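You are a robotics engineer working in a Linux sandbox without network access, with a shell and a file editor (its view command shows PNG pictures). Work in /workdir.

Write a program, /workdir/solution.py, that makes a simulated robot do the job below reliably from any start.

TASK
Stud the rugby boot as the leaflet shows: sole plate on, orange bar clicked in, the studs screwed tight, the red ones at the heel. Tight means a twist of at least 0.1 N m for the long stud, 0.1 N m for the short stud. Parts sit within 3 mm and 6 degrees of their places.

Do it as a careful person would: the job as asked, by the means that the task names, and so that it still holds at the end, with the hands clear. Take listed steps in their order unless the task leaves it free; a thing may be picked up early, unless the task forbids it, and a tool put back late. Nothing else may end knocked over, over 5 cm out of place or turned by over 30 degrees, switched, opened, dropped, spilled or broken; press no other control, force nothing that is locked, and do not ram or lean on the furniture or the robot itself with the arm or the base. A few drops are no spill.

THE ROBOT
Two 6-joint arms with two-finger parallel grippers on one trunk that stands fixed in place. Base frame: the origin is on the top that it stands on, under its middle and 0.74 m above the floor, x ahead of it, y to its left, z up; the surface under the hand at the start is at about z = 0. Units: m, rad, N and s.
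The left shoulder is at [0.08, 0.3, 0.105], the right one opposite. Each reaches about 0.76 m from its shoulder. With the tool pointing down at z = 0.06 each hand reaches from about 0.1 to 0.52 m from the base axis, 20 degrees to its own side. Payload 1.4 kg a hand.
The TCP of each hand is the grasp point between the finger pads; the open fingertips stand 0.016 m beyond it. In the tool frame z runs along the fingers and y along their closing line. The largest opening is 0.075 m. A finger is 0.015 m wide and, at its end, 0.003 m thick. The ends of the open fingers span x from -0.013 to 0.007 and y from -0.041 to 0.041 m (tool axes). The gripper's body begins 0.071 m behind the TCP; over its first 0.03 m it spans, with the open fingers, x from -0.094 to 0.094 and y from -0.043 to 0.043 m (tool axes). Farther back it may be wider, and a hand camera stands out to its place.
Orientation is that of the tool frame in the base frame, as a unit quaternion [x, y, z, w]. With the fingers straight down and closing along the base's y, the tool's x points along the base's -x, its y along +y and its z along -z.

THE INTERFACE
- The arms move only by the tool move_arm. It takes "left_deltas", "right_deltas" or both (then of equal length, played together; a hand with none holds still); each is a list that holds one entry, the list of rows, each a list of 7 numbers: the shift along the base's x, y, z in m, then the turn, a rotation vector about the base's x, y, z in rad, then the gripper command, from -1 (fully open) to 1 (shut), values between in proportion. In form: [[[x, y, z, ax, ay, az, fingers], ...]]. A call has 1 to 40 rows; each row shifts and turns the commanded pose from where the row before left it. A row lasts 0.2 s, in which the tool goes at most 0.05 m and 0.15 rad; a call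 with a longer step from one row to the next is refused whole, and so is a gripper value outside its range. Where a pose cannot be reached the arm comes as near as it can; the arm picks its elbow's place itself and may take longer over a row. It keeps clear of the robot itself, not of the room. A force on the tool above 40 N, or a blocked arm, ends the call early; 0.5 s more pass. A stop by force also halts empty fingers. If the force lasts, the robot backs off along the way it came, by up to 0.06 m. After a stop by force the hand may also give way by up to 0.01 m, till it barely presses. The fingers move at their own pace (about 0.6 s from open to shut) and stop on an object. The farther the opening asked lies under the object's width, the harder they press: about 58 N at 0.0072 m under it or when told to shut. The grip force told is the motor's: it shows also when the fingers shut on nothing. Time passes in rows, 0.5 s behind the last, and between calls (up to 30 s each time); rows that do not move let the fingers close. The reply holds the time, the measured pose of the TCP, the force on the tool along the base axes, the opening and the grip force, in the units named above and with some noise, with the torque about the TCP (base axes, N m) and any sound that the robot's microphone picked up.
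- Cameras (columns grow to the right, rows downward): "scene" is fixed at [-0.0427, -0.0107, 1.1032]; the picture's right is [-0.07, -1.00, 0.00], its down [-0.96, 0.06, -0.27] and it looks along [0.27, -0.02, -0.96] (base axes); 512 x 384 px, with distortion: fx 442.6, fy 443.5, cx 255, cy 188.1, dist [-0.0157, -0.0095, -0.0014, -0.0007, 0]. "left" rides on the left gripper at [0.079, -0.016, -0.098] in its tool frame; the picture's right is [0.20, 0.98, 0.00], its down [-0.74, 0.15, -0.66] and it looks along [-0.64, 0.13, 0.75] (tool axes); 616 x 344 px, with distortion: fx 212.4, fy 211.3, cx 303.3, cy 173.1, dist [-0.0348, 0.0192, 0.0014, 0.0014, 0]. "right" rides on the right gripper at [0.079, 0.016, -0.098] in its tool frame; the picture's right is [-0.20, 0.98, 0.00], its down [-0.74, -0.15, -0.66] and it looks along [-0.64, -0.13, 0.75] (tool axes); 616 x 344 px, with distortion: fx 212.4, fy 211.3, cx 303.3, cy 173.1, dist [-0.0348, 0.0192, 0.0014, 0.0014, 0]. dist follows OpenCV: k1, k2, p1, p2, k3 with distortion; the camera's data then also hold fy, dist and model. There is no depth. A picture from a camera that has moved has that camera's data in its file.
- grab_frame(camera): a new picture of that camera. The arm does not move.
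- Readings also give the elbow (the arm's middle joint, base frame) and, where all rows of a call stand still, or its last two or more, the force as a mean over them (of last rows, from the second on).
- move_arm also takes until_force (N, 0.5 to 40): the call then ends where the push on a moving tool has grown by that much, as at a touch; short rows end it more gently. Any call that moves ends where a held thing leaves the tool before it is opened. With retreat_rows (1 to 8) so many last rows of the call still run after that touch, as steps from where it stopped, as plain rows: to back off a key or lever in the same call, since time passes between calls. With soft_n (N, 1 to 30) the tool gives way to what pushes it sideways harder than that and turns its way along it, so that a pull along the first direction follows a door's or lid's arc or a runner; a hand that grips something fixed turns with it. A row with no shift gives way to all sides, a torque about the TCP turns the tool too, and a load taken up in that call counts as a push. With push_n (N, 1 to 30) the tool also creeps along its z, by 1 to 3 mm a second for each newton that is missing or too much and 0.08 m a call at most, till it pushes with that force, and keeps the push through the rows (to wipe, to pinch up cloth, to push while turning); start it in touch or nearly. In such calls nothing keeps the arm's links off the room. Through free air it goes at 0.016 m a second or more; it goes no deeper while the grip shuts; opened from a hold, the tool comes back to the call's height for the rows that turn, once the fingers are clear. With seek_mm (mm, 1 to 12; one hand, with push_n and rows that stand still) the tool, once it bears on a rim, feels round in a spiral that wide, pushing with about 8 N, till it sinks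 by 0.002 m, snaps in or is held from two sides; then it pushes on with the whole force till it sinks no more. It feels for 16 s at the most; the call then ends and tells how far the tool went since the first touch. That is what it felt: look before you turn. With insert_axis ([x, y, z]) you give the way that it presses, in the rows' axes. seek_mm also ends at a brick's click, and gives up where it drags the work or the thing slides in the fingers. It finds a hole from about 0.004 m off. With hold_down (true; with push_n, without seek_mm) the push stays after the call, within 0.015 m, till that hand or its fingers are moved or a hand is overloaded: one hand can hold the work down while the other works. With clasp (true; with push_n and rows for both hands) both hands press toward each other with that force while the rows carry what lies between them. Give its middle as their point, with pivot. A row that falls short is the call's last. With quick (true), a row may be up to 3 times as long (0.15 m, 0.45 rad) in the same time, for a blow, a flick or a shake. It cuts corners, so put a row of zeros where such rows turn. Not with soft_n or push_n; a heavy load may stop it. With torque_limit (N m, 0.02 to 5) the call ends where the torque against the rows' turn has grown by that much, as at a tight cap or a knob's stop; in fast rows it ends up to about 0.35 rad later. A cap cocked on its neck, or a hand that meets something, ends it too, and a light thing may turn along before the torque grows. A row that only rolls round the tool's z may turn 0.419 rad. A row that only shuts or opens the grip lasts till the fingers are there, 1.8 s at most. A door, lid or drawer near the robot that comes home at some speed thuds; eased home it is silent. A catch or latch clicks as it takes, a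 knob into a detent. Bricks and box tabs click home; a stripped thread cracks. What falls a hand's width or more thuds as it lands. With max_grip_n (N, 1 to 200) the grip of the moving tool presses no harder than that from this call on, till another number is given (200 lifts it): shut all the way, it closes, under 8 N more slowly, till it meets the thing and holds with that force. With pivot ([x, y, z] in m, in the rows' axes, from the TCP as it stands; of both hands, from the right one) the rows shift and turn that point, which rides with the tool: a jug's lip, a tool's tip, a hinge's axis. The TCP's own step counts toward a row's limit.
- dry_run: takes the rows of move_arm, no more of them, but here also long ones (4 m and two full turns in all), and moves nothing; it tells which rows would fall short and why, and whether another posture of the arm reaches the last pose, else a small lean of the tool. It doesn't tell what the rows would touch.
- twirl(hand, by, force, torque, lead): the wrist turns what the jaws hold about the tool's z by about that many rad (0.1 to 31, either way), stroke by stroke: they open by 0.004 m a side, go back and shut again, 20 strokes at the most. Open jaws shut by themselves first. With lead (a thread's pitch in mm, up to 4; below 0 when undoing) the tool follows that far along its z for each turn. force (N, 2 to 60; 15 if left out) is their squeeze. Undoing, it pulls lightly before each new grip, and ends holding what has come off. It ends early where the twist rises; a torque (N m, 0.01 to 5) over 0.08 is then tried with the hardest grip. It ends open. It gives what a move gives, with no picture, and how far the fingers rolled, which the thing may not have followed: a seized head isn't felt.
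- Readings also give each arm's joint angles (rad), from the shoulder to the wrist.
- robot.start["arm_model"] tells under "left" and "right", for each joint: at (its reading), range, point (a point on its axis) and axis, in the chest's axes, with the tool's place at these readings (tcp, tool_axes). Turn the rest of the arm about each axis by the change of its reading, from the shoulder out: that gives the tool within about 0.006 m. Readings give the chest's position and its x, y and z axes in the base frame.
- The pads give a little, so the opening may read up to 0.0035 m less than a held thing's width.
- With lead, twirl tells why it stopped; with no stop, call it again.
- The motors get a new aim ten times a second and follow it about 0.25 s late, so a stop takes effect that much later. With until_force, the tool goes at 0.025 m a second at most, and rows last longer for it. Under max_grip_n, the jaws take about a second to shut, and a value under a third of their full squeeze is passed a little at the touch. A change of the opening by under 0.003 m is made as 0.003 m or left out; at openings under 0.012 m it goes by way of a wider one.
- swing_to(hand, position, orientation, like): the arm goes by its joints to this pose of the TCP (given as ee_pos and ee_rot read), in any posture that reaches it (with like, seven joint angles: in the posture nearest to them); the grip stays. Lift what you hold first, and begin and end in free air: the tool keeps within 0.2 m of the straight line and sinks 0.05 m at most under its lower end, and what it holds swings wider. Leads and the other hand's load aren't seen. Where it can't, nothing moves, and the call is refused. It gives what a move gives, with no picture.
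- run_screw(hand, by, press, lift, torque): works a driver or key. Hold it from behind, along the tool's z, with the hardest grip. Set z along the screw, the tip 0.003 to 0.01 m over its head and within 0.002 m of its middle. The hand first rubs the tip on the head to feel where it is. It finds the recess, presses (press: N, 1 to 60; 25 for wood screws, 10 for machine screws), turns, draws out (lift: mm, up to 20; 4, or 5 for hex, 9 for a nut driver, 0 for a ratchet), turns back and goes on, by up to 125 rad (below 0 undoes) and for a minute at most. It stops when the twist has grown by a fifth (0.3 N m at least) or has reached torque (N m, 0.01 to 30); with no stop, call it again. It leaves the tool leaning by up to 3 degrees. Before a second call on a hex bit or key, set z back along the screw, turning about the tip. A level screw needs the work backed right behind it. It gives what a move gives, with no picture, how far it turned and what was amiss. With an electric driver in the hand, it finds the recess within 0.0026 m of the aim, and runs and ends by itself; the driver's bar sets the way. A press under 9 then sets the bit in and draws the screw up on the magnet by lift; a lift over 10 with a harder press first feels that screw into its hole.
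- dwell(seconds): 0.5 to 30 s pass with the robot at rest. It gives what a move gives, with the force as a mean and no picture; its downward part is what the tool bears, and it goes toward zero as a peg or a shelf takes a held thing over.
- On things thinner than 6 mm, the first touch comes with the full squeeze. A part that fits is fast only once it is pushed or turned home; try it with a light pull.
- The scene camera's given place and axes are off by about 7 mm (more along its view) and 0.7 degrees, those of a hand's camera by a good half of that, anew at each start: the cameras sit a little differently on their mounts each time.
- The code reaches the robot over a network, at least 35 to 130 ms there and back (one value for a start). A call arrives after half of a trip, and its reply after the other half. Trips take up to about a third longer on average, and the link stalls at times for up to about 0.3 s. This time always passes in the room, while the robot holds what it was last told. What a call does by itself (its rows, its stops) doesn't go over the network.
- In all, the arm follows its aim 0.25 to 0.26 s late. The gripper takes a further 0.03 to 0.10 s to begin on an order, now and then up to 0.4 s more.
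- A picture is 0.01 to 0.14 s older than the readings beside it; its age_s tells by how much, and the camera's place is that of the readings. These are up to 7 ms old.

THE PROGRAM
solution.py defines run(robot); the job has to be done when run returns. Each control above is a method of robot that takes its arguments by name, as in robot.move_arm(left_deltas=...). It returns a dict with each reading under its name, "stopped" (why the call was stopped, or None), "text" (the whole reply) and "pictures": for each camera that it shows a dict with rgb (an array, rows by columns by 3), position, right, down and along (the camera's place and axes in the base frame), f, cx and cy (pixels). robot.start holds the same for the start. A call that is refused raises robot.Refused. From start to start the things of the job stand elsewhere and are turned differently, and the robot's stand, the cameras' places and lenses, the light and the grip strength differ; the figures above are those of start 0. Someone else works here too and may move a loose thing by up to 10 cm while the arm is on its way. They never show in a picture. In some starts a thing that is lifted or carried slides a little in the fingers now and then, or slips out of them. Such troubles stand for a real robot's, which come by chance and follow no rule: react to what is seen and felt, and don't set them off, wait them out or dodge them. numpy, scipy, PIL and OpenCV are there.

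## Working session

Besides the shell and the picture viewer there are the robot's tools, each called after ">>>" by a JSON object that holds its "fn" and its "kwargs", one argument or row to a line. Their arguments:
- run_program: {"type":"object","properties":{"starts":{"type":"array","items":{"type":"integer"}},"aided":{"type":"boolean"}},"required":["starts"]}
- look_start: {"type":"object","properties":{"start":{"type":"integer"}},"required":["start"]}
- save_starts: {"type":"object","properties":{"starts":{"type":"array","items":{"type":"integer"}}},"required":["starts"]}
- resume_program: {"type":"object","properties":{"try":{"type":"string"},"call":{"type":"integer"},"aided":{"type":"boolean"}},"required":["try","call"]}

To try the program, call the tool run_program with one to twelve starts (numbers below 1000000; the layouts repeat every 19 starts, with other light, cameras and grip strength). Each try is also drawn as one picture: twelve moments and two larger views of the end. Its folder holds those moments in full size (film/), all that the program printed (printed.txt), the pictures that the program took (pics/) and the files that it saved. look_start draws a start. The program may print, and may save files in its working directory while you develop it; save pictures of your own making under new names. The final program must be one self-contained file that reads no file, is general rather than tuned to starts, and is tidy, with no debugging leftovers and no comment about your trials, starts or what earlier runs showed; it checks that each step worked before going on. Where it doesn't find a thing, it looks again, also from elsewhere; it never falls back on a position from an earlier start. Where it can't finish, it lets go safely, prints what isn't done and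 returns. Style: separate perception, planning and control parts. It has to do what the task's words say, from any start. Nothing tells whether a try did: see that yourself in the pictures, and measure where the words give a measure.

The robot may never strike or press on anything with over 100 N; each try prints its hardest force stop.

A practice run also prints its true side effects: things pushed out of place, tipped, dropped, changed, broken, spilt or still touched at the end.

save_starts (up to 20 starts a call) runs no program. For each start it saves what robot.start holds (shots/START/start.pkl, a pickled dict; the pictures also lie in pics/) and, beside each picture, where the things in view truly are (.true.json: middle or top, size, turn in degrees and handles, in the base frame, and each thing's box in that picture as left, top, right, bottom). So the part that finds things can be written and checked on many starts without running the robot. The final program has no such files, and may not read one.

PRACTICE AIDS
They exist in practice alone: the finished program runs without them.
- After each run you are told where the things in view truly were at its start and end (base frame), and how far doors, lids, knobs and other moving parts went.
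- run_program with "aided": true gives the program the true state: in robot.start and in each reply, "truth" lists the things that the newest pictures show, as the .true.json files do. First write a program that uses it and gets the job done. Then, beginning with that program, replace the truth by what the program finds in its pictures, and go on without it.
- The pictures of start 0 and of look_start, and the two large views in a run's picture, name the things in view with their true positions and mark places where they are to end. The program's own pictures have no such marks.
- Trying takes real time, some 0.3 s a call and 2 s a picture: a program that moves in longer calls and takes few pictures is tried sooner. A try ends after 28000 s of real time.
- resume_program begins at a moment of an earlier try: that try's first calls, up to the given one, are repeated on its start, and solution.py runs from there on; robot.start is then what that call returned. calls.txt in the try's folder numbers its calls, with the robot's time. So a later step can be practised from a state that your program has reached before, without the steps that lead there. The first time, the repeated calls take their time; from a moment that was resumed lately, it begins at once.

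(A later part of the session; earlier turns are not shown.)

```bash
cd /workdir && cat dev/p7_scene.py dev/p9_grips.py
```

```text
# ======================================================================================
# Perception: the scene
# ======================================================================================

WIDE = np.array([0.02] * 3 + [0.08] * 3)
NARROW = np.array([0.004] * 3 + [0.02] * 3)
ALOFT = 0.1          # what lies higher lies on the boot


def box_corners(box):
    return apply(box.T, box.half * [(x, y, z) for x in (-1, 1) for y in (-1, 1) for z in (-1, 1)])


class Scene:
    """What is known of the room, from the hands' pictures."""

    def __init__(self, robot, arms):
        self.robot, self.arms, self.overhead = robot, arms, FixedCamera(robot.start["pictures"]["scene"])
        self.map = Map([arm.calibration for arm in arms] + [self.overhead])
        self.things, self.in_sight = {}, set()
        self.spots, self.hints = ({kind: [] for kind in PIECES} for _ in range(2))
        self.fixtures = {"robot": [MAST, *FOOT, *CLAMPS], "rest": [], "board": [], "fittings": []}

    def frame(self, name):
        return self.things[name].T

    def covered(self):
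        """Whether the plate lies on the boot."""
        return "plate" in self.things and self.frame("plate")[2, 3] > ALOFT

    def furniture(self):
        """Boxes round the large things, by name."""
        boxes = dict(self.fixtures)
        for name, thing in self.things.items():
            boxes[name] = [Box(thing.T, low, high) for low, high in BULK.get(name, ())]
        return boxes

    def look(self, arm=None):
        """A picture of an arm's camera, or of the scene camera, with the robot in it marked as unseen."""
        if arm is None:
            view = View(self.robot.grab_frame(camera="scene")["pictures"]["scene"], self.overhead)
        else:
            view = arm.look()
            if view.opening > FULL_OPENING - 0.001:
                self.see_fingers(view)
            view = view.past_hand()
        for other in self.arms:
            if other is not arm:
                shape = other.shape()
                view.hide_balls(shape.balls(other.q[None])[0], shape.radii + 0.01)
        return view

    def see_fingers(self, view):
        edges, M = finger_edges(FULL_OPENING), inv(view.calibration.lens())
        known = sum(s.thing is None and s.calibration is view.calibration for s in self.map.sightings)
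        shifts = [(0, 0)] if known > 1 else [(x, y) for x in (-0.004, 0, 0.004) for y in (-0.004, 0, 0.004)]
        fits = [track(view, edges, shifted(M, (x, y, 0)), [0.005] * 3 + [0.012] * 3, (7, 4, 2, 1.5)) for x, y in shifts]
        fit = max(fits, key=lambda fit: fit.matched)
        if fit.share > 0.7 and known < 5:
            self.map.add(view, fit)
            self.map.adjust(1)

    def unobstructed(self, view, name):
        """The view without what hides a thing, or the table."""
        if name == "boot" or (name == "plate" and self.covered()):
            hiding = ("fittings",)
        elif name == "table":
            hiding = ("boot", "leaflet", "plate", *self.fixtures)
        else:
            hiding = {"boot", "leaflet"} - {name}
        boxes, to_camera = self.furniture(), inv(view.camera)
        return view.without([apply(to_camera, box_corners(box)) for key in hiding for box in boxes.get(key, ())])

    def follow(self, view, name, spread=NARROW):
        """Fit a known thing near its place; a good fit goes into the map. None if too little of it is in sight."""
        M, enough = inv(view.camera) @ self.frame(name), KINDS[name].enough
        fit = track(self.unobstructed(view, name), KINDS[name].model, M, spread)
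        if fit.share < 0.6 or fit.matched < enough:
            return False if fit.share < 0.45 and fit.seen > enough else None
        self.map.add(view, fit, self.things[name])
        return True

    def refresh(self, view, empty=True):
        """Take in a picture. It calibrates the arm, and shows where loose things are now."""
        self.in_sight = set()
        for name in ("plate", "holder") if self.covered() else ("boot", "plate", "holder"):
            seen = self.follow(view, name) if name in self.things else None
            if seen or (seen is False and empty and name != "boot" and self.discover([view], name, moved=True)):
                self.in_sight.add(name)
        self.map.adjust()

    def loosen(self, name):
        """From now on a thing that may have been touched counts as a new one."""
        if name in self.things:
            old = self.things[name]
            self.things[name] = Thing(name, old.T, KINDS[name].spread, old.rough)

    def discover(self, views, name, moved=False):
        """Search whole pictures for a thing. It counts as a new one unless it is about where it was."""
        kind, seen = KINDS[name], [self.unobstructed(view, name) for view in views]
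        best, most = None, 1.3 * kind.enough
        for guess in search(seen, kind, 3):
            fits = [(view, track(view, kind.model, inv(view.camera) @ guess, WIDE, (8, 5, 3, 2, 1.5))) for view in seen]
            fits = [(view, fit) for view, fit in fits if fit.share > 0.7 and fit.matched > 0.5 * kind.enough
                    and kind.stands(view.camera @ fit.M)]
            if sum(fit.matched for _, fit in fits) > most:
                best, most = fits, sum(fit.matched for _, fit in fits)
        if best is None:
            return False
        view, fit = max(best, key=lambda pair: pair[1].matched)
        T, known = view.camera @ fit.M, self.things.get(name)
        if known is None or norm(known.T[:3, 3] - T[:3, 3]) > (0.004 if moved else 0.08):
            place = T @ inv(kind.rest)
            rest = flat_pose(*place[:2, 3], heading(place[:, 0])) @ kind.rest
            self.things[name] = Thing(name, rest, kind.spread, kind.rough)
            if moved and name == "plate":
                self.place_plate(T)
        for view, fit in best:
            if self.frame(name)[:3, 0] @ T[:3, 0] < 0:
                fit = track(view, kind.model, fit.M @ pose(rotation=rot(np.pi * Z)), NARROW)
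            self.map.add(view, fit, self.things[name])
        return True

    def take_in(self, views):
        """Find the large things in the first pictures of the room."""
        missed = []
        for view in views:
            for name in ("boot", "plate", "holder"):
                if (name in self.things and self.follow(view, name)) or self.discover([view], name):
                    self.map.adjust()
                else:
                    missed.append((view, name))
        for name in KINDS:
            if name not in self.things and self.discover(views, name):
                self.map.adjust()
        for view, name in missed:
            if name in self.things:
                self.follow(view, name)
        self.map.adjust()
        if "plate" in self.things:
            self.fixtures["rest"] = [Box(self.frame("plate"), *ends) for ends in PLATE_REST]
        if "boot" in self.things:
            self.fixtures["board"] = [Box(self.frame("boot"), *BACKBOARD)]
            self.chart(views)

    def take_in_again(self, views):
        """Find the loose things afresh."""
        for name in ("plate", "holder"):
            if not (name in self.things and any([self.follow(view, name) for view in views])):
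                self.discover(views, name, moved=True)
        self.map.adjust()
        self.chart(views)

    def in_holder(self, points):
        if "holder" not in self.things:
            return np.zeros(points.shape[:-1], bool)
        return (abs(apply(inv(self.frame("holder")), points)[..., :2]) < HOLDER_HALF).all(-1) & (points[..., 2] < ALOFT)

    def ground(self, points):
        """The height of the table, the holder or the fitted plate under points."""
        return np.where(points[..., 2] > ALOFT, self.frame("boot")[2, 3], HOLDER_TOP * self.in_holder(points))

    def on_bench(self, points, margin=0.0):
        return (abs(apply(inv(self.frame("boot")), points)[..., :2]) < BENCH_HALF - margin).all(-1)

    def over_boot(self, point):
        return (abs(apply(inv(self.frame("boot")), point)[:2]) < (0.22, 0.14)).all()

    def spots_in(self, views, area=WORK_AREA):
        points = plan_grid(area)
        points[..., 2] = self.ground(points) + 0.012
        return find_spots([self.unobstructed(view, "table") for view in views], points)

    def chart(self, views):
        """Note from an overview where small parts clearly are, and where they might be."""
        sighted = {sighting.calibration for sighting in self.map.sightings}
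        for kind, spots in self.spots_in([view for view in views if view.calibration in sighted]).items():
            spots = [(point, clear) for point, clear in spots if self.on_bench(point) and point[0] > 0]
            self.spots[kind] = [point for point, clear in spots if clear > 0.2]
            self.hints[kind] = [point for point, clear in spots if clear <= 0.2][:4]

    def strays(self, view, kind, clearness):
        """The point, if any, where a small part shows this clearly on the fitted plate, its slot left aside."""
        piece, T = PIECES[kind], self.frame("plate")
        slot = box_corners(Box(T @ pose(SLOT), (*-SLOT_HALF, -PLATE_THICKNESS), (*SLOT_HALF, 0)))
        view = self.unobstructed(view, "plate").without([apply(inv(view.camera), slot)], 2)
        points = apply(T, plan_grid(((-0.125, 0.125), (-0.036, 0.04)), 2 * piece.reach).reshape(-1, 3) + 0.01 * Z)
        parts = [locate(view, kind, point, T[2, 3], piece.rests()[:3], piece.reach) for point in points]
        best = max(parts, key=lambda part: part.score)
        return [best.middle] if best.score > clearness * piece.enough else []

    def places(self, kind):
        """Points where things of a kind are thought to be, the first to be taken first."""
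        if kind == "plate":
            return [self.frame(kind)[:3, 3]] if kind in self.things else []
        return list(self.spots[kind])

    def forget(self, kind, point):
        """A thing is not in this place, or no longer."""
        if kind == "plate":
            self.things.pop(kind, None)
        else:
            apart = PIECES[kind].radius + 0.004
            self.spots[kind] = [spot for spot in self.spots[kind] if norm((spot - point)[:2]) > apart]
            self.loosen("holder")

    def remember(self, kind, point, first=True):
        """A small part is in this place on the table; it is to be taken first, or last."""
        if kind in PIECES and point[2] < ALOFT:
            self.forget(kind, point)
            self.spots[kind].insert(0 if first else len(self.spots[kind]), point)

    def inspect(self, view, kind, point, earlier=None):
        """The thing of this kind near a point, or None. An earlier sight of it helps to tell how it lies,
        and how far off it is when the camera is low."""
        if kind == "plate":
            T = self.frame(kind)
            ground = apply(T, GRIP_POINTS[kind] * (1, 1, 0))[2] - PLATE_THICKNESS
            return Part(kind, T, ground) if kind in self.in_sight else None
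        piece = PIECES[kind]
        if earlier is None:
            spots = self.spots_in([view], point[:2, None] + (-0.12, 0.12))[kind]
            point = next((spot for spot, _ in spots if norm((spot - point)[:2]) < 0.02 and point[2] < ALOFT), point)
        rests = piece.rests() + ([] if kind == "bar" else [(pose(), 0 if self.in_holder(point) else 99)])
        evidence = earlier.evidence if earlier else 0
        part = locate(view, kind, point, float(self.ground(point)), rests, piece.reach, evidence)
        if earlier is None:
            return part if part.score > piece.enough else None
        sight = part.middle - view.camera[:3, 3]
        ahead, trust = direction(heading(sight)), 1 / (1 + (0.5 * norm(sight[:2]) / sight[2]) ** 2)
        part.T = shifted(part.T, (1 - trust) * ((earlier.middle - part.middle) @ ahead) * ahead)
        return part if part.score > 0.65 * piece.enough else None

    def plate_in_hand(self, view, held):
        """The plate's pose in the tool frame, from the one it had when gripped; None if it isn't seen."""
        to_lens, pivot = inv(view.calibration.lens()), apply(held, GRIP_POINTS["plate"])
        guesses = [turned(held @ pose(x * X), pitch * Y, pivot)
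                   for x in (0, -0.008, 0.008) for pitch in np.arange(-5, 6) * 0.06]
        spread = (0.004, 0.002, 0.003, 0.03, 0.06, 0.05)
        fits = [track(view, KINDS["plate"].model, to_lens @ guess, spread, (8, 5, 3, 2, 1.5)) for guess in guesses]
        fit = max(fits, key=lambda fit: fit.matched)
        return inv(to_lens) @ fit.M if fit.share > 0.55 else None

    def part_in_hand(self, views, kind, held):
        """A small part's pose in the tool frame, or None. Unlike what lies behind, it stays put in the pictures."""
        piece, views, to_lens = PIECES[kind], [view.bare() for view in views], inv(views[0].calibration.lens())
        view, middle = views[-1], apply(held, piece.middle)
        model = Placed(piece.model, flat_pose(0, 0, np.pi / 6 * (kind != "bar" and view.opening > ON_CORNERS)))
        pitches = np.arange(-12, 13) * (0.04 if kind in STUD_LENGTH else 0.004)
        slides = np.repeat(np.arange(-20, 21) * 0.7, 3)
        poses = [to_lens @ turned(held, pitch * Y, middle) for pitch in pitches]
        shifts = np.c_[0.2 * np.sign(to_lens[0, 0]) * slides + np.resize([-1, 0, 1], len(slides)), -slides]
        scores = scan(views, model, poses, shifts) - piece.enough * (0.6 * abs(pitches)[:, None] + 0.015 * abs(slides))
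        k, j = np.unravel_index(scores.argmax(), scores.shape)
        centre = apply(to_lens, middle)
        ray = view.rays(view.project(centre) + shifts[j])[0]
        guess = shifted(poses[k], ray * norm(centre) / norm(ray) - centre)
        fit = track(view, model, guess, (0.0005, 0.0005, 0.0005, 0.01, 0.03, 0.02), (1.5, 1.5))
        return inv(to_lens) @ fit.M if scores[k, j] > 0.35 * piece.enough else None

    def place_plate(self, T):
        self.things["plate"] = Thing("plate", T, (0.01, 0.01, 0.005, 0.05, 0.05, 0.1))

    def fitted(self, kind, T):
        corners = PIECES[kind].model.corners
        self.fixtures["fittings"].append(Box(T, corners.min(0).clip((-1, -1, 0)), corners.max(0)))

# ======================================================================================
# Planning: where to look from, how to grip and where to put down
# ======================================================================================

LEANS = np.radians(np.arange(-35, 85, 5))
YAWS = np.radians(np.arange(0, 360, 10))
OPENINGS = {"plate": 0.025, "bar": 0.032, "long": 0.032, "short": 0.032}
STROKE_OPENING = 0.028
# Where the fingertips reach on the plate and on the bar, and how high above a stud's seat or the table.
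GRIP_POINTS = {"plate": MM * np.array([-37, -1.1, -4.5]), "bar": MM * np.array([0, 0, 7.5])}
RAILS = np.outer([-0.0145, 0.0145], Y)          # beside the slot; only there has the plate two parallel faces
TIP_HEIGHT = 0.0022
STROKE_HEIGHT = 0.0038          # lower, they are wedged between stud and plate; higher, they slide off the hex
< truncated lines 282-354 >
...ind in STUD_LENGTH and part.on_end:
        ways, leans = [(0 * Z, yaw, 0, usual, 0) for yaw in YAWS], LEANS[abs(LEANS - 0.57) < 0.14]
    elif not direct:
        ways = [(0.015 * abs(roll) * Z - 0.002 * X + slide * direction(yaw), yaw, roll,
                 usual + 0.008 * (abs(np.sin(yaw)) > 0.6),
                 0.2 * abs(np.sin(yaw)) + 0.3 * abs(np.sin(2 * yaw)) + abs(roll) + 30 * abs(slide))
                for yaw in np.radians(np.arange(0, 360, 15))
                for roll in 0.15 * np.arange(-2, 3) for slide in (0, -0.004, 0.004)]
    found = [(footing(part) @ pinching(point, rot(roll * direction(yaw)) @ tool_axes(yaw, lean)), opening, awkward)
             for point, yaw, roll, opening, awkward in ways for lean in leans]
    return [np.array(column) for column in zip(*found)]


def rightings(part):
    """Like `takes`, for an upset thing; and with each grip the pose that tips the thing most of a quarter turn back."""
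    point, found = apply(part.T, 0.004 * Z), []
    for yaw in heading(part.T[:, 0]) + np.array([-np.pi / 2, np.pi / 2]) if part.kind == "bar" else YAWS:
        for leans in itertools.permutations((-0.5, -0.35, 0.7, 0.85), 2):
            take, hold = (at(point, tool_axes(yaw, lean)) for lean in leans)
            take = shifted(take, max(part.ground + TIP_HEIGHT - lowest(take), 0) * Z)
            tipped = hold @ inv(take) @ part.T
            floor = min(apply(tipped, PIECES[part.kind].model.corners)[:, 2].min(), lowest(hold) - TIP_HEIGHT)
            if tipped[2, 2] - part.T[2, 2] > 0.6:
                found.append((take, 0.072 if part.kind == "bar" else OPENINGS[part.kind],
                              1.35 - abs(leans[0] - leans[1]), shifted(hold, (part.ground - floor) * Z)))
    return [np.array(column) for column in zip(*found)]


def varied(tools, merit, count):
    """The indices of the best of some poses, without those that are turned much like a better one."""
    chosen, merit = [], merit.copy()
    while len(chosen) < count and merit.max() > 0:
        chosen.append(merit.argmax())
        merit[(tools[:, :3, :3] * tools[chosen[-1], :3, :3]).sum((1, 2)) > 1 + 2 * np.cos(0.16)] = 0
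    return chosen


class Planner:
    """Chooses viewpoints and grips in the scene as it is known; grips that failed count for less."""

    def __init__(self, scene):
        self.scene, self.arms, self.failed = scene, scene.arms, []
        self.leeway = 0.0          # how far a finger may push small loose things aside

    def obstacles(self, arm, part=None, resting=False):
        """All that an arm must keep clear of, but for one thing. The other arm may be taken as `resting`."""
        boxes = [box.shrunk(self.leeway * (name == "holder")) for name, own in self.scene.furniture().items()
                 if not (part and name == part.kind) for box in own]
        other = next(other for other in self.arms if other is not arm)
        shape, q = other.shape(), other.rest if resting else other.q
        foot = [top - depth * Z for top in (other.chain.base, other.chain.frames(q)[0][0])
                for depth in (0, 0.025, 0.05)]
        centres, radii = [*shape.balls(q[None])[0], *foot], [*(shape.radii + 0.01), *[0.053] * len(foot)]
        for kind, spots in self.scene.spots.items():
            for point in spots:
                if not (part and kind == part.kind and norm((point - part.middle)[:2]) < PIECES[kind].radius):
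                    centres.append(point)
                    radii.append(PIECES[kind].radius - self.leeway)
        return boxes + [Balls(centres, radii)]

    def ease(self, arm, tools, openings, part=None, **options):
        obstacles, openings = self.obstacles(arm, part, True), np.broadcast_to(openings, tools.shape[:-2])
        ease = np.zeros(openings.shape)
        for opening in np.unique(openings):
            ease[openings == opening] = arm.shape(opening, ()).ease(tools[openings == opening], obstacles, **options)
        for move in self.failed:
            apart = norm((tools - move.take)[..., :3, 3]) / 0.04 + norm((tools - move.take)[..., :3, 2]) / 0.3
            ease *= 1 - 0.6 * np.exp(-apart ** 2) * (move.arm is arm)
        return ease

    def viewpoint(self, arm, point, distance, side=None, slant=0.45):
        """Joints that have the camera look at a point, as nearly as may be toward `side` and this far off the
        vertical, with what they cost."""
        lens, obstacles = arm.calibration.lens(), self.obstacles(arm, resting=True)
        spots = [apply(lens, distance * far * np.array([0, -0.3, 0.954])) for far in (1, 1.25, 1.6)]
        poses = np.array([at(point, tool_axes(yaw, lean), spot)
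                          for spot in spots for yaw in YAWS[::2] for lean in LEANS[::2]])
        q = arm.motors(poses)
        easy = (arm.chain.slack(q) > 0.06) & (abs(q[:, 0]) < 1.9)
        poses, q = poses[easy], q[easy]
        if not len(q):
            return None, np.inf
        way = point - (poses @ lens)[:, :3, 3]
        far, way = norm(way), way / norm(way)[:, None]
        sight = point - way[:, None] * np.linspace(0.045, distance, 12)[:, None]
        cost = abs(np.arccos(-way[:, 2]) - slant) + norm((q - arm.q) * JOINT_WEIGHT) + 2 * (far / distance - 1)
        cost += 0 if side is None else 0.5 * abs(wrap(np.arctan2(way[:, 1], way[:, 0]) - side))
        cost += 5 * (np.min([obstacle.distance(sight).min(1) for obstacle in obstacles], axis=0) < 0.012)
        cost[arm.shape(FULL_OPENING, ()).clearance(q, obstacles) < 0.015] = np.inf
        return q[cost.argmin()], cost.min()

    def entries(self, arm, hole):
        """For each of LEANS, the best pose in which to set a stud in a hole and turn it till it catches."""
        tools = np.array([[at(hole + ENTERED * Z + STUD_PINCH, tool_axes(yaw, lean)) for yaw in YAWS]
                          for lean in LEANS])
        ease = worst_in_turn(self.ease(arm, tools, OPENINGS["long"], rises=(0, 0.05)), CATCH)
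        ease *= 0.7 + 0.1 * np.maximum(worst_in_turn(ease, YAWS[1]) + np.roll(ease, -1, axis=1), 0)
        return tools[np.arange(len(LEANS)), ease.argmax(1)], ease.max(1)

    def stroke(self, arm, hole):
        """The yaw and lean at which to begin the strokes that screw a stud down, and their ease."""
        leans = LEANS[abs(LEANS - 0.6) < 0.2]
        tools = np.array([[pinching(hole + STROKE_HEIGHT * Z, tool_axes(yaw, lean)) for yaw in YAWS] for lean in leans])
        ease = worst_in_turn(self.ease(arm, tools, STROKE_OPENING), STROKE + 2 * YAWS[1])
        swing = np.nan_to_num(abs(arm.motors(np.roll(tools, 4, axis=1))[..., 4]))
        i, k = np.unravel_index((ease - 0.3 * swing - abs(leans - 0.55)[:, None]).argmax(), ease.shape)
        return YAWS[k] - YAWS[1], leans[i], ease[i, k]

    def seating(self, arm, part, tools, seat, entries):
        """For grips on a thing, the tool's poses with the thing in its seat, and their merit."""
        if part.kind in GRIP_POINTS:
            seats = [seat, seat @ flat_pose(0, 0, np.pi)][:2 if part.kind == "bar" else 1]
            leaves = np.array([T @ inv(part.T) @ tools for T in seats])
            ease = self.ease(arm, leaves, OPENINGS[part.kind], part if part.kind == "plate" else None, rises=(0, 0.05))
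            ease *= 1 - 0.6 * abs(np.arcsin(tools[:, 2, 0]) + 0.45)
            return leaves[ease.argmax(0), np.arange(len(tools))], ease.max(0)
        axis = part.T[:3, 2] @ tools[:, :3, :3]
        lean = np.arctan2(-axis[:, 0], -axis[:, 2])
        merit = np.interp(lean, LEANS, entries[1], -1, -1) * (1 - 0.6 * abs(lean - 0.55)).clip(0.1)
        return entries[0][abs(lean[:, None] - LEANS).argmin(1)], merit

    def direct(self, arm, parts, seat, entries):
        """For each of several poses of a thing, the best move that takes it straight to its seat."""
        tools, openings, _ = takes(parts[0])
        leaves, merit = self.seating(arm, parts[0], tools, seat, entries)
        keep = merit >= min(0, merit.max())
        tools = np.array([part.T for part in parts])[:, None] @ inv(parts[0].T) @ tools[keep]
        ease = self.ease(arm, tools, openings[keep], parts[0])
        total = np.minimum(ease, merit[keep]) * (0.7 + 0.1 * (ease + merit[keep]).clip(0))
        return [Move(arm, own[k], openings[keep][k], leaves[keep][k], row[k])
                for own, row, k in zip(tools, total, total.argmax(1))]

    def stagings(self, part):
        """The thing as it would lie in free places of the bench, turned in all ways."""
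        obstacles, places = self.obstacles(self.arms[0], part, True), []
        if part.kind == "plate":
            lying, outline = pose(PLATE_THICKNESS * Z), np.c_[PLATE_OUTLINE, np.zeros(len(PLATE_OUTLINE))]
            room, cell, yaws = 0.015, 0.02, YAWS
        else:
            bottom = apply(part.T, PIECES[part.kind].model.corners)[:, 2].min()
            lying, outline = pose((*-part.middle[:2], -bottom)) @ part.T, np.zeros((1, 3))
            room, cell, yaws = PIECES[part.kind].radius + 0.035, 0.045, YAWS[::3]
        grid = plan_grid(((0.14, 0.65), (-0.495, 0.5)), cell).reshape(-1, 3)
        for yaw in yaws:
            rims = grid[:, None] + apply(flat_pose(0, 0, yaw) @ lying, outline)
            gap = np.min([obstacle.distance(rims) for obstacle in obstacles], axis=0)
            free = (gap > room) & self.scene.on_bench(rims, 2 * room)
            places += [Part(part.kind, flat_pose(x, y, yaw) @ lying, 0) for x, y, _ in grid[free.all(1)]]
        return places

    def shift(self, part, places, onward, tools, openings, awkward, holds=None):
        """The best move that takes a thing by one of these grips to one of these places, each with its merit."""
        order, holds = np.argsort(-onward)[:600 if part.kind == "plate" else 150], tools if holds is None else holds
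        carries, best = np.array([places[i].T for i in order]).reshape(-1, 4, 4) @ inv(part.T), None
        for arm in self.arms if places else ():
            ease = self.ease(arm, tools, openings, part) * (1 - np.minimum(awkward, 0.8))
            for k in varied(tools, ease, 16):
                leaves = carries @ holds[k]
                merits = np.array([self.ease(arm, leaves, openings[k], part), onward[order], 0 * order + ease[k]])
                merit = 0.1 * merits.min(0) * (3 + merits.sum(0).clip(0) / 2 - 2 * norm((leaves - tools[k])[:, :3, 3]))
                if best is None or merit.max() > best.merit:
                    best = Move(arm, tools[k], openings[k], leaves[merit.argmax()], merit.max(), False)
        return best

    def moves(self, part, seat):
        """Moves that bring a thing to its seat or, if those are hard, to a place from where they are easier."""
        entries = {arm: None if part.kind in GRIP_POINTS else self.entries(arm, seat[:3, 3]) for arm in self.arms}
        moves = [self.direct(arm, [part], seat, entries[arm])[0] for arm in self.arms]
        if max(move.merit for move in moves) < GOOD_EASE:
            places = self.stagings(part)
            onward = np.max([[move.merit for move in self.direct(arm, [part] + places, seat, entries[arm])[1:]]
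                             for arm in self.arms], axis=0)
            moves.append(self.shift(part, places, onward, *takes(part, direct=False)))
        return moves

    def tippings(self, part):
        """Moves that tip an upset thing back or, if those are hard, bring it to a place where they are easier."""
        places, ways = self.stagings(part), rightings(part)
        moves = [self.shift(part, places, 1 + 0.01 * np.sin(np.arange(len(places))), *ways)]
        if moves[0] is None or moves[0].merit < 0.5 * GOOD_EASE:
            tools = np.array([place.T for place in places]).reshape(-1, 1, 4, 4) @ inv(part.T) @ ways[0]
            onward = np.max([self.ease(arm, tools, ways[1], part).max(1) for arm in self.arms], axis=0)
            moves.append(self.shift(part, places, onward, *takes(part, direct=False)))
        return moves

    def move(self, part, seat):
        """The best next move for a thing on its way to its seat; None if there is none. The plate may be seen
        a little too low to be gripped clear of the table, so it is planned for as lying on it."""
        lift = max(MM - part.ground, 0) if part.kind == "plate" else 0
        part = Part(part.kind, shifted(part.T, lift * Z), part.ground + lift)
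        for self.leeway in (0, 0.004, 0.008):
            moves = self.tippings(part) if part.upset else self.moves(part, seat)
            moves = [move for move in moves if move and move.merit > 0]
            if moves:
                break
        self.leeway = 0.0
        for move in moves:
            move.take = shifted(move.take, -lift * Z)
        return max(moves, key=lambda move: move.merit, default=None)


def facing_like(seen, part):
    """A bar is the same either way round; this turns it to face as it did before."""
    if seen.kind == "bar" and seen.T[:3, 0] @ part.T[:3, 0] < 0:
        seen.T = seen.T @ flat_pose(0, 0, np.pi)
    return seen


def centred(held, kind):
    """A thing's pose in the tool frame once the fingers have squared it up between them."""
    point = GRIP_POINTS.get(kind, STUD_PINCH)
    if kind == "plate":
        point = min(point + RAILS, key=lambda rail: abs(apply(held, rail)[1]))
    up = held[:3, 2] * (1, 0, 1)
    if norm(up) < 0.9 or (kind in GRIP_POINTS and abs(held[1, 1]) < 0.9):
        return held
    across = Y * (np.sign(held[1, 1]) if kind in GRIP_POINTS else 1)
    R = np.column_stack([np.cross(across, up / norm(up)), across, up / norm(up)])
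    return at(apply(held, point) * (1, 0, 1), R, point)


def load_balls(kind, held):
    """Balls round a thing in the hand."""
    if kind == "plate":
        centres, radius = np.c_[PLATE_OUTLINE, np.full(len(PLATE_OUTLINE), -0.002)][::2], 0.006
    elif kind == "bar":
        centres, radius = np.array([(x, 0, 0.006) for x in (-0.024, -0.012, 0, 0.012, 0.024)]), 0.009
    else:
        centres, radius = np.outer([0.001, 0.012], Z), 0.01
    return np.c_[apply(held, centres), np.full(len(centres), radius)]


class HoleSearch:
    """Where a hole may lie round its expected place, given the taps that missed it. Its place is least sure
    in the direction in which the camera looks."""

    CATCHES = 0.0011          # how near a tap has to be

    def __init__(self, yaw, doubt):
        steps = np.arange(-0.012, 0.0121, 0.00025)
        self.offsets = np.stack(np.meshgrid(steps, steps, [0.0], indexing="ij"), axis=-1)[:, :, 0]
        self.belief = (1 + norm(self.offsets @ rot(yaw * Z) / (doubt, 0.0008 + 0.1 * doubt, 1)) ** 2 / 5) ** -3.5

    def missed(self, offset, surely):
        self.belief *= 1 - surely / (1 + (norm((self.offsets - offset)[..., :2]) / self.CATCHES) ** 6)

    def likeliest(self):
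        chance = cv2.GaussianBlur(self.belief, (0, 0), 2.5)
        return self.offsets[np.unravel_index(chance.argmax(), chance.shape)]
```

```bash
cd /workdir && cat dev/p6_arm.py dev/p4_parts.py dev/p5_map.py dev/dbg.py; cat mk final.py
```

```text
# ======================================================================================
# Control: one arm
# ======================================================================================


REST = np.array([0.7, -0.5, 1.5, 1.3, 0, 0])
FULL_GRIP, STUD_GRIP = 200, 35          # N
MIRROR = {"left": np.ones(6), "right": np.array([-1, 1, 1, 1, -1, -1])}


class Trouble(Exception):
    """A step did not go as planned; it may be tried again."""


class Arm:
    """Moves one arm by joint paths. Its joints are soft and stick, so each aim leads its joint a little."""

    FRICTION = np.array([0.006, 0.014, 0.013, 0.012, 0.011, 0.010])       # rad
    STIFFNESS = np.array([80, 80, 80, 10, 5, 5])                           # N m / rad
    SCATTER = np.array([0.002, 0, 0.002, 0.002, 0.002, 0.002])             # rad, of where a joint comes to rest
    MOUNTS = {"left": (0.07864, -0.0162, -0.0977, -0.6, -0.4881, 1.3049),
              "right": (0.07864, 0.0162, -0.0977, -0.515, -0.6322, 1.6907)}

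    def __init__(self, robot, hand):
        self.robot, self.hand, self.rest = robot, hand, REST * MIRROR[hand]
        self.chain = Chain(robot.start["arm_model"][hand], np.array(robot.start["chest position"]))
        self.calibration = Calibration(self.chain, twist(np.array(self.MOUNTS[hand])))
        self.friction, self.offset = self.FRICTION.copy(), np.zeros(6)
        self.q, self.lag, self.snapped = None, np.zeros(6), False
        self.read(robot.start)
        self.aim, self.load = self.q.copy(), ()
        self.open(self.opening)

    def read(self, reply):
        self.angles = reply[self.hand + "_joint angles"]
        q = (np.array(self.angles)[self.chain.JOINTS] - self.chain.zero) * self.chain.sign
        J = self.chain.jacobian(q)[:3]
        miss = reply[self.hand + "_ee_pos"] - self.chain.forward(q)[:3, 3]
        q = q + J.T @ np.linalg.solve(J @ J.T + 0.35 ** 2 * np.eye(3), miss)
        if self.q is not None:
            self.lag = np.clip(self.lag + (abs(q - self.q) > 0.0012) * (q - self.q) / 0.003, -1, 1)
        self.q, self.opening, self.twist = q, reply[self.hand + "_opening"], reply[self.hand + "_wrist_torque"][2]

    @property
    def tool(self):
        return self.calibration.tool(self.q, self.lag)

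    @property
    def resting(self):
        return norm((self.q - self.rest) * JOINT_WEIGHT) <= 0.03

    def facing(self):
        """A yaw at which the fingers face the flats of the stud that they grip."""
        return yaw_of(self.tool) + np.pi / 6 * (self.opening > ON_CORNERS)

    def shape(self, opening=None, load=None):
        opening = max(self.opening, FULL_OPENING * (1 - self.fingers) / 2) if opening is None else opening
        return Shape(self.calibration, opening, self.load if load is None else load)

    def motors(self, T):
        return self.calibration.motors(T)

    def look(self):
        picture = self.robot.grab_frame(camera=self.hand)["pictures"][self.hand]
        return View(picture, self.calibration, self.q, self.lag, self.opening)

    def rows_to(self, aim):
        """The rows that take the arm from its last aim to a new one."""
        A, B = self.chain.forward(np.array([self.aim, aim]))
        step = np.r_[B[:3, 3] - A[:3, 3], rotvec(B[:3, :3] @ A[:3, :3].T)] * (aim != self.aim).any()
        count = int(max(1, np.ceil(norm(step[:3]) / 0.049), np.ceil(norm(step[3:]) / 0.148)))
        self.aim = aim
        return [[*map(float, step / count), self.fingers]] * count

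    def send(self, rows, **options):
        """Have the robot play rows. Returns why it stopped early, or None."""
        try:
            reply = self.robot.move_arm(**{self.hand + "_deltas": [rows]}, **options)
        except self.robot.Refused as refusal:
            self.halt()
            raise Trouble(str(refusal)) from refusal
        self.read(reply)
        if "snap" in reply["text"]:
            self.snapped, self.load = True, ()          # what has snapped into place is no longer carried
        stopped = reply["stopped"]
        if "out of reach" in reply["text"]:
            if norm(np.subtract(*self.chain.forward(np.array([self.q, self.aim])))[:3, 3]) > 0.012:
                stopped = stopped or "the arm does not reach there"
            self.halt()
        elif stopped:
            self.aim, self.offset = self.q.copy(), np.zeros(6)
        if len(self.load) and (self.opening < 0.008 or "left the tool" in (stopped or "")):
            self.load = ()
            raise Trouble("it slipped from the fingers")
        return stopped

    def play(self, aims, rest=1, **options):
        """Go through joint aims, one a row, and stand still for `rest` rows. Returns why it stopped early, or None."""
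        aims, stopped = [*aims] + [aims[-1] if len(aims) else self.aim] * rest, None
        while aims and not stopped:
            rows = []
            while aims and len(rows) < 37:
                rows += self.rows_to(aims.pop(0))
            stopped = self.send(rows, **options)
        return stopped

    def halt(self):
        """Make the pose that the arm has its aim, where the robot has not taken the aim that was sent."""
        T = self.chain.forward(self.q)
        self.aim, self.offset = self.q.copy(), np.zeros(6)
        with contextlib.suppress(self.robot.Refused):
            self.read(self.robot.swing_to(hand=self.hand, position=T[:3, 3].tolist(), like=self.angles,
                                          orientation=Rotation.from_matrix(T[:3, :3]).as_quat().tolist()))

    def leading(self, path):
        """The aims that take the joints along a path, and the way that each joint goes last."""
        aims, reached, way = [], self.q, np.zeros(6)
        for q in path:
            moves = abs(q - reached) > 0.0008
            reached, way = np.where(moves, q, reached), np.where(moves, np.sign(q - reached), way)
            aims.append(reached + self.offset + way * self.friction)
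        return np.array(aims), way

    def strain(self, q, force, spot=PINCH):
        """How far beyond q the aims must lie for a spot of the tool to push with this force."""
        lever = self.chain.forward(q)[:3, :3] @ spot
        return self.chain.jacobian(q).T @ np.r_[force, np.cross(lever, force)] / self.STIFFNESS

    def drive(self, path, touching=False, rest=1, push=None, spot=PINCH, grip=None, **options):
        """Go along a joint path, one point a row, perhaps pushing all the way, or setting the fingers first."""
        if not (self.chain.slack(path) > -0.002).all() and self.chain.slack(path).min() < self.chain.slack(self.q):
            raise Trouble("the arm does not reach there")
        before = self.q
        aims, way = self.leading(path)
        if push is not None:
            aims += [self.strain(q, push, spot) for q in path]
        if grip is not None:
            self.open(grip)
            aims = np.vstack([self.aim, aims])
        stopped = self.play(aims, rest, **options)
        if stopped and not ("torque_limit" in options and "torque" in stopped):
            raise Trouble(stopped)
        if not touching and not stopped and push is None:
            short = np.clip(path[-1] - self.q, -0.015, 0.015) * abs(way)
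            short = np.where(abs(self.q - before) < 0.001, way * np.maximum(abs(short), 0.006), short)
            self.offset += 0.35 * short
            self.friction = np.clip(self.friction + 0.25 * short * way, 0.4 * self.FRICTION, 2.5 * self.FRICTION)
        return stopped

    def joints(self, poses):
        """The joint path that takes the tool through these true poses, backlash and all."""
        path, lag, last = [], self.lag, self.motors(self.tool)
        for q in self.motors(poses):
            lag, last = np.clip(lag + (q - last) / 0.003, -1, 1), q
            path.append(q - self.calibration.values[2] * lag)

    def follow(self, poses, **options):
        return self.drive(self.joints(poses), **options)

    def line(self, T, step=0.012, spot=PINCH, **options):
        return self.follow(between(self.tool, T, step, spot), **options)

    def rise(self, height, step=0.012):
        """Go straight up, or as nearly so as the joints allow."""
        path = self.joints(between(self.tool, shifted(self.tool, height * Z), step))
        if np.isnan(path).any() or (path[:, 2] + self.chain.crank).min() < 0.15:
            self.lower(-height, step=step)
        else:
            self.drive(np.clip(path, self.chain.low + 0.02, self.chain.high - 0.02))

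    def travel(self, goal, obstacles, step=0.035):
        """Go to a joint vector by a free path. Fingers that are to narrow do so first, to need less room."""
        if not len(self.load) and self.opening > FULL_OPENING * (1 - self.fingers) / 2 + 0.01:
            self.play([])
        corners = None if np.isnan(goal).any() else find_path(self.shape(), self.q, goal, obstacles)
        if corners is None:
            raise Trouble("no free path")
        self.drive(paced(self.chain, [self.q, *corners], step), rest=2)

    def open(self, opening):
        """Have the fingers go to this opening during the next move."""
        self.fingers = float(np.clip(1 - 2 * opening / FULL_OPENING, -1, 1))

    def grip(self, opening, force=FULL_GRIP):
        """Set the fingers now."""
        self.open(opening)
        self.play([], max_grip_n=force)

    def slopes(self, spots):
        """How spots of the tool shift with each joint."""
        axis, point, T = self.chain.axes(self.q)
        return np.cross(axis, apply(T, spots)[:, None] - point).transpose(0, 2, 1)

    def landing(self, T, spots):
        """What spots of the tool will miss their places in pose T by, once the shoulder has lowered them to that
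        height; and the shoulder's turn for it."""
        miss, slope = apply(self.tool, spots) - apply(T, spots), self.slopes(spots)[..., 1]
        turn = -miss[:, 2].mean() / slope[:, 2].mean()
        return miss + turn * slope, turn

    def correct(self, T, spots, gap):
        """Make ready to land in pose T from `gap` above it. A joint cannot be set finely, so few joints move."""
        miss, turn = self.landing(T, spots)
        weights, slopes = np.array([1, 1, 0.4]) / np.sqrt(len(spots)), self.slopes(spots)
        J = np.vstack([(slopes * weights[:, None]).reshape(-1, 6), 0.02 * self.chain.jacobian(self.q)[3:]])
        wanted = np.r_[-(miss * weights).ravel(), 0.02 * rotvec(T[:3, :3] @ self.tool[:3, :3].T)]
        best, least = np.zeros(6), np.inf
        for moved in itertools.product((0, 1), (1,), (0, 1), (0, 1), (0, 1), (0, 1)):
            step = np.linalg.solve((J * moved).T @ (J * moved) + 1e-4 * np.eye(6), (J * moved).T @ wanted)
            reversal = (step * self.lag < 0) * [1, 0, 0.3, 0.3, 0.3, 0.3]
            scatter = self.SCATTER * moved * (1 + reversal + (abs(step) < 0.003))
            cost = norm(J @ step - wanted) ** 2 + ((J * scatter) ** 2).sum()
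            if cost < least:
                best, least = step, cost
        best[1] += turn + gap / slopes[:, 2, 1].mean()
        best[1] *= abs(best[1]) > 0.003
        best -= self.calibration.values[2] * (np.sign(best) - self.lag) * (abs(best) > 0.001)
        self.drive((self.q + best)[None])

    def settle(self, T, spots, gap, tolerance, tries):
        """Hover so that the tool will land in pose T within a tolerance."""
        for _ in range(tries):
            miss = norm(self.landing(T, spots)[0] * (1, 1, 0.4)).max()
            height = (apply(self.tool, spots) - apply(T, spots))[:, 2].mean()
            if miss < tolerance and abs(height - gap) < 0.003:
                break
            self.correct(T, spots, gap)

    def lower(self, depth, spot=PINCH, step=0.003, **options):
        """Lower a spot of the tool, or raise it, with the shoulder alone."""
        turn = -depth / self.slopes([spot])[0, 2, 1]
        count = int(np.ceil(abs(depth) / step))
        self.drive(self.q + np.outer(np.arange(1, count + 1) / count, turn * np.eye(6)[1]), touching=True, **options)

    def sink(self, T):
        """Lower the fingertips till they are no higher than in pose T, or something stops them."""
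        for extra in (0, 0.001, 0.002, 0.003):
            left = (apply(self.tool, PINCH) - apply(T, PINCH))[2]
            if left > 0.0004:
                self.lower(left + extra * (left < 0.004))

    def bear(self, force):
        """Push on what the tool touches or holds, then ease off. Returns its pose under that load."""
        q = self.q
        strain = self.strain(q, force)
        lead = strain + self.friction * np.tanh(strain / 0.004)
        self.play([q + self.offset + share * lead for share in (0.5, 1)], 2)
        loaded = self.tool
        self.play([q + self.offset])
        return loaded

    def press(self, spot, most):
        """Press down harder and harder with a spot of the tool, till something snaps."""
        q, trim, start = self.q, np.zeros(6), apply(self.tool, spot)
        for force in np.arange(4, most, 3):
            strain = self.strain(q, -force * Z, spot)
            stopped = self.play([q + self.offset + strain + trim + self.friction * np.tanh(strain / 0.004)])
            if self.snapped or stopped or norm(apply(self.tool, spot) - start) > 0.012:
                break
            trim += 0.5 * (q - self.q) * [1, 0, 1, 1, 1, 1]
        note("pressed", force / 1000, self.snapped, trim, apply(self.tool, spot) - start)
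        self.play([self.aim + share * (q + self.offset - self.aim) for share in (0.4, 0.8, 1)])

# ======================================================================================
# Perception: what the things look like
# ======================================================================================

WHITE, WARM = (0, 0, 1), (1, 0, -1)
# Plate and boot share a frame: x toward the toe, z = 0 at the top of the seated plate and of the inserts.
PLATE_OUTLINE = MM * np.array([
    (-143.7, 5.3), (-143.8, -5.4), (-137, -20.4), (-129.6, -26.7), (-120, -31.5), (-102.4, -34.4),
    (-86.7, -33.9), (-74.8, -31.4), (-46.1, -23), (-35, -22.8), (-21.4, -27.2), (7.6, -42.5), (26.2, -49),
    (39.8, -51.7), (65.4, -52.9), (77.1, -52.4), (92.6, -49.1), (110.6, -44), (125.1, -36.8), (134.5, -27.5),
    (140.2, -15.7), (140.2, -4.2), (133.9, 8.5), (125.4, 17.7), (116.1, 24.7), (101.5, 32.5), (79.8, 40.9),
    (66.3, 43.7), (42.2, 46.2), (29.3, 45.3), (15.6, 41.9), (6.5, 38.3), (-20.6, 23.9), (-34.2, 20.4),
    (-46.7, 21.6), (-72.6, 30.8), (-85, 33.8), (-97.8, 34.8), (-112.3, 33.2), (-121, 31.1), (-129.4, 26.9),
    (-136.8, 20.7)])
INSOLE_OUTLINE = MM * np.array([
    (-126.9, 0), (-123, -8.5), (-115.2, -13.2), (-96.1, -16.4), (-38.8, -17.8), (-9.6, -22.7), (20.6, -29.4),
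    (43.2, -33.3), (72.2, -34.1), (93.4, -30), (110.8, -23.9), (119.5, -17.5), (123.6, -10.2), (120.3, -3.6),
    (114.6, 2.8), (105.3, 9.7), (76.6, 22.4), (59.9, 25.6), (35.6, 27.9), (13.2, 24.1), (-8.2, 19), (-27.2, 16.4),
    (-45.8, 15.9), (-64, 16.6), (-92.5, 17), (-114.8, 13.6), (-123, 8.8)])
INSOLE_DEPTH = 0.0045
HOLES = MM * np.array([(-106.9, 21.5, 0), (-106.9, -21.5, 0), (35.3, 27.4, 0), (35.3, -32.6, 0),
                       (94.8, 18.2, 0), (94.8, -31.8, 0)])
SLOT, SLOT_HALF = MM * np.array([-38.7, -1.1, 0]), MM * np.array([30.4, 7.3])
PLATE_THICKNESS = 0.005
HOLDER_HALF = MM * np.array([79.7, 54.7])
HOLDER_TOP = 0.015
HOLDER_HOLES = MM * np.array([(x, y, 0) for x in (-52, 0, 52) for y in (-27, 27)])
LEAFLET_SIZE = (0.42, 0.297)
LEAFLET_LEAN = np.radians(27)


def rectangle(low, high):
    return np.array([low, (high[0], low[1]), high, (low[0], high[1])], float)


@dataclass
class Kind:
    """A kind of flat thing: its edges, its pose over its place on the table and how surely it has that pose,
    the grid on which it is searched, and how many edge points make a sighting."""
    model: Slab
    rest: np.ndarray
    spread: tuple
    cell: float
    enough: int
    rough: float = 1

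    def stands(self, T):
        place = T @ inv(self.rest)
        return abs(place[2, 3]) < 0.04 and place[2, 2] > 0.98


KINDS = {
    "boot": Kind(Slab(line_edges(INSOLE_OUTLINE, 0.006, WARM, True).moved(pose(-INSOLE_DEPTH * Z)), 0,
                      hole_edges(HOLES, 0.0026, WARM, 8)),
                 pose((0, 0, 0.143)), (1, 1, 0.002, 0.002, 0.002, 3), 0.006, 45),
    "leaflet": Kind(Slab(line_edges(rectangle((-LEAFLET_SIZE[0] / 2, 0), (LEAFLET_SIZE[0] / 2, LEAFLET_SIZE[1])),
                                    0.015, WHITE, True), 0, None),
                    pose((0, 0, 0), rot((np.pi / 2 - LEAFLET_LEAN) * X)), (1, 1, 1, 0.03, 3, 3), 0.015, 35, 20),
    "plate": Kind(Slab(line_edges(PLATE_OUTLINE, 0.007, WHITE, True), PLATE_THICKNESS,
                       hole_edges(HOLES, 0.0059, WHITE)
                       + line_edges(rectangle(SLOT[:2] - SLOT_HALF, SLOT[:2] + SLOT_HALF)[::-1], 0.006, WHITE, True)),
                  pose((0, 0, 0.017)), (1, 1, 0.0005, 0.004, 0.003, 3), 0.006, 55),
    "holder": Kind(Slab(line_edges(rectangle(-HOLDER_HALF, HOLDER_HALF), 0.008, WARM, True), 0,
                        hole_edges(HOLDER_HOLES, 0.003, WARM, 6)),
                   pose((0, 0, HOLDER_TOP)), (1, 1, 0.0005, 0.002, 0.002, 3), 0.007, 40, 2),
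}
# Boxes round the things, in their own frames.
BULK = {
    "boot": [((-0.146, -0.046, -0.143), (-0.02, 0.04, -0.007)), ((-0.02, -0.055, -0.143), (0.11, 0.048, -0.007)),
             ((0.11, -0.046, -0.05), (0.142, 0.03, -0.007)), ((-0.139, -0.048, -0.143), (0.139, 0.048, -0.128))],
    "leaflet": [((-0.212, 0, -0.004), (0.212, 0.3, 0.002)), ((-0.212, 0, -0.1), (0.212, 0.25, 0))],
    "plate": [((-0.144, -0.035, -0.005), (-0.01, 0.035, 0)), ((-0.01, -0.053, -0.005), (0.14, 0.047, 0))],
    "holder": [((*-HOLDER_HALF, -HOLDER_TOP), (*HOLDER_HALF, 0))],
}
PLATE_REST = [((-0.093, -0.046, -0.017), (-0.072, 0.046, -0.005)), ((0.07, -0.046, -0.017), (0.091, 0.046, -0.005)),
              ((-0.08, -0.012, -0.017), (0.08, 0.012, -0.012))]
# The bench round the boot's stand, and the board at its back.
BENCH_HALF = np.array([0.62, 0.41])
BACKBOARD = ((-0.66, 0.43, -0.143), (0.66, 0.5, -0.02))
FINGER_LINES = MM * np.array([[(2.6, 0, 15.8), (-7.3, 0, 11.8), (-40.2, 0, -31.4)],
                              [(9.2, 16.7, -41.5), (8.1, 6.6, -14.3), (7.05, 2.4, 14.0)]])


def finger_edges(opening):
    lines = FINGER_LINES + (0, opening / 2, 0)
    edges = [line_edges(line, 0.003, (1, 0, -0.7)) for line in (*lines[:, ::-1], *(lines * (1, -1, 1)))]
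    return sum(edges[1:], edges[0])

# ======================================================================================
# Perception: the map, which calibrates the arms as it grows
# ======================================================================================


class Thing:
    """Something in one place; once it has moved, a new Thing stands for it. Rough things calibrate little."""

    def __init__(self, name, rest, spread, rough=1):
        self.name, self.T, self.rest, self.spread, self.rough = name, rest, rest, np.array(spread, float), rough


class Sighting:
    """A fit as a measurement. Without a thing it is one of the fingers, and tells how the camera is mounted."""

    SLOP = np.array([0.0002] * 3 + [0.0012] * 3)          # what the calibration leaves open of a camera's pose

    def __init__(self, view, fit, thing=None):
        self.calibration, self.q, self.lag, self.thing = view.calibration, view.q, view.lag, thing
        self.back = inv(fit.M)
        R, lever = self.back[:3, :3], np.cross(self.back[:3, 3], self.back[:3, :3].T).T
        slop = np.block([[R, lever], [0 * R, R]]) * self.SLOP * (0 if thing is None else thing.rough)
        self.whiten = np.linalg.inv(np.linalg.cholesky(fit.cover + slop @ slop.T))


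class Map:
    """All sightings so far, with the cameras' calibrations that they bear on."""

    def __init__(self, calibrations):
        self.calibrations, self.sightings = list(calibrations), []

    def add(self, view, fit, thing=None):
        self.sightings.append(Sighting(view, fit, thing))

    def adjust(self, rounds=2):
        """Move the things and calibrate the cameras so that all sightings agree (robust Gauss-Newton)."""
        things = list(dict.fromkeys(s.thing for s in self.sightings if s.thing is not None))
        spreads = [c.SPREAD.ravel() for c in self.calibrations] + [thing.spread for thing in things]
        spread, ends = np.concatenate(spreads), np.cumsum([len(part) for part in spreads])
        columns = dict(zip(self.calibrations + things, np.split(np.arange(ends[-1]), ends[:-1])))
        for _ in range(rounds):
            off = np.concatenate([(c.values - c.USUAL).ravel() for c in self.calibrations]
                                 + [untwist(inv(thing.rest) @ thing.T) for thing in things])
            normal, pull = np.diag(spread ** -2), off / spread ** 2
            for calibration in self.calibrations:
                own = [s for s in self.sightings if s.calibration is calibration]
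                for sighting, miss, J in zip(own, *self.linearise(calibration, own)):
                    used = np.r_[columns[calibration], columns.get(sighting.thing, [])].astype(int)
                    J, weight = J[:, :len(used)], 1 / (1 + miss @ miss / 30)
                    normal[np.ix_(used, used)] += weight * J.T @ J
                    pull[used] += weight * J.T @ miss
            step = -np.linalg.solve(normal, pull)
            for calibration in self.calibrations:
                calibration.values = calibration.values + step[columns[calibration]].reshape(-1, 6)
            for thing in things:
                thing.T = thing.T @ twist(step[columns[thing]])

    @staticmethod
    def linearise(calibration, sightings, tiny=1e-6):
        """The sightings' whitened misfits, and their slopes by the arm's values and by each thing's twist."""
        if not sightings:
            return [], []
        q, lag, back, whiten = (np.array([getattr(s, name) for s in sightings])
                                for name in ("q", "lag", "back", "whiten"))
        fixed = np.array([s.thing is not None for s in sightings])[:, None, None]
        places = np.array([np.eye(4) if s.thing is None else s.thing.T for s in sightings])

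        def misfit(values, nudge=np.eye(4)):
            camera = np.where(fixed, calibration.camera(q, lag, values), calibration.lens(values))
            return (whiten @ untwist(back @ inv(camera) @ places @ nudge)[..., None])[..., 0]

        values = calibration.values
        miss = misfit(values)
        moved = [misfit(values + change.reshape(values.shape)) for change in tiny * np.eye(values.size)]
        moved += [misfit(values, twist(change)) for change in tiny * np.eye(6)]
        return miss, (np.stack(moved, axis=-1) - miss[..., None]) / tiny

import pickle,time,traceback
work=run
np.set_printoptions(precision=4, suppress=True, linewidth=170)
LOG=[]; TRUTH={}
_look=Arm.look; _read=Arm.read; _play=Arm.play
class Spy:
    def __init__(s,r): s.r=r; s.start=r.start; s.Refused=r.Refused; s.truth=[]; s.clock=0; s.tag=''
    def __getattr__(s,n):
        def f(**k):
            r=getattr(s.r,n)(**k); s.last=r; s.clock=r.get('clock',s.clock)
            if r.get('truth'): s.truth=r['truth']
            if n=='grab_frame':
                s.pic=r['pictures'][k['camera']]
                if k['camera']=='scene':
                    p=dict(s.pic); p['rgb']=cv2.imencode('.png',p['rgb'])[1]; LOG.append(('view',dict(hand=None,pic=p,truth=s.truth,clock=s.clock,tag=s.tag)))
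            return r
        return f
def look(arm):
    v=_look(arm); p=dict(arm.robot.pic); p['rgb']=cv2.imencode('.png',p['rgb'])[1]
    LOG.append(('view',dict(hand=arm.hand,pic=p,q=arm.q,lag=arm.lag,opening=arm.opening,truth=arm.robot.truth,clock=arm.robot.clock,tag=arm.robot.tag,values=arm.calibration.values))); return v
def play(arm,aims,*a,**k):
    q0=arm.q; x=None
    try: r=_play(arm,aims,*a,**k)
    except Trouble as e: x=e; r=str(e)
    LOG.append(('play',dict(hand=arm.hand,q0=q0,aims=np.array(aims),aim=arm.aim,q=arm.q,stopped=r,k=k,text=' '.join(l for l in arm.robot.last['text'].split('\n') if 'heard' in l or 'reach' in l or 'stopped' in l),clock=arm.robot.clock,tag=arm.robot.tag,friction=arm.friction.copy(),offset=arm.offset.copy(),tool=arm.tool,opening=arm.opening,force=arm.robot.last[arm.hand+'_wrist_force'],torque=arm.robot.last[arm.hand+'_wrist_torque'],truth=arm.robot.truth)))
    if x: raise x
    return r
Arm.look=look; Arm.play=play
def brief(x):
    if isinstance(x,Part): return dict(kind=x.kind,T=x.T,ground=x.ground,score=x.score,middle=x.middle)
    if isinstance(x,Move): return dict(hand=x.arm.hand,take=x.take,leave=x.leave,merit=x.merit,final=x.final,opening=x.opening)
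    return x
def note(tag,*a): SPY.tag=tag; LOG.append(('note',dict(tag=tag,a=[brief(x) for x in a],clock=SPY.clock,truth=SPY.truth,tools={x.hand:x.tool for x in JOB[0].arms},things={k:t.T for k,t in JOB[0].scene.things.items()})))
JOB=[]; _init=Job.__init__
def init(s,r): _init(s,r); JOB.append(s)
Job.__init__=init
def run(robot):
    global SPY
    SPY=robot=Spy(robot); LOG.append(('start',{**robot.start,'pictures':{k:{**p,'rgb':None} for k,p in robot.start['pictures'].items()}}))
    try: work(robot)
    except Exception: t=traceback.format_exc().split('\n'); print(t[-2],'|',[l.split(', in ')[-1]+':'+l.split(',')[1][6:] for l in t if l.startswith('  File')][2:])
    finally: pickle.dump(LOG,open('log.pkl','wb'))
#!/bin/bash
cd /workdir; cat $(cat parts.txt) dev/dbg.py "$@" > solution.py; python -c "import solution"
# builds the final solution.py from the parts, without the debug notes
import re,ast
s=''.join(open('/workdir/'+f).read() for f in open('/workdir/parts.txt').read().split())
s=s.replace('def note(*a):\n    pass\n\n\n','')
s=re.sub(r'(?m)^ +note\(.*\)\n','',s)
s=re.sub(r'\n+(# =+\n# [^\n]*\n# =+\n)\n*(class |def |@)',r'\n\n\n\1\n\n\2',s)
s=re.sub(r'\n+(# =+\n# [^\n]*\n# =+\n)\n*(?=[A-Z#])',r'\n\n\n\1\n',s)
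s=re.sub(r'\n{4,}','\n\n\n',s)
assert not re.search(r'\bnote\(',s); ast.parse(s)
open('/workdir/solution.py','w').write(s); print(len(s.split('\n')),'lines')
```

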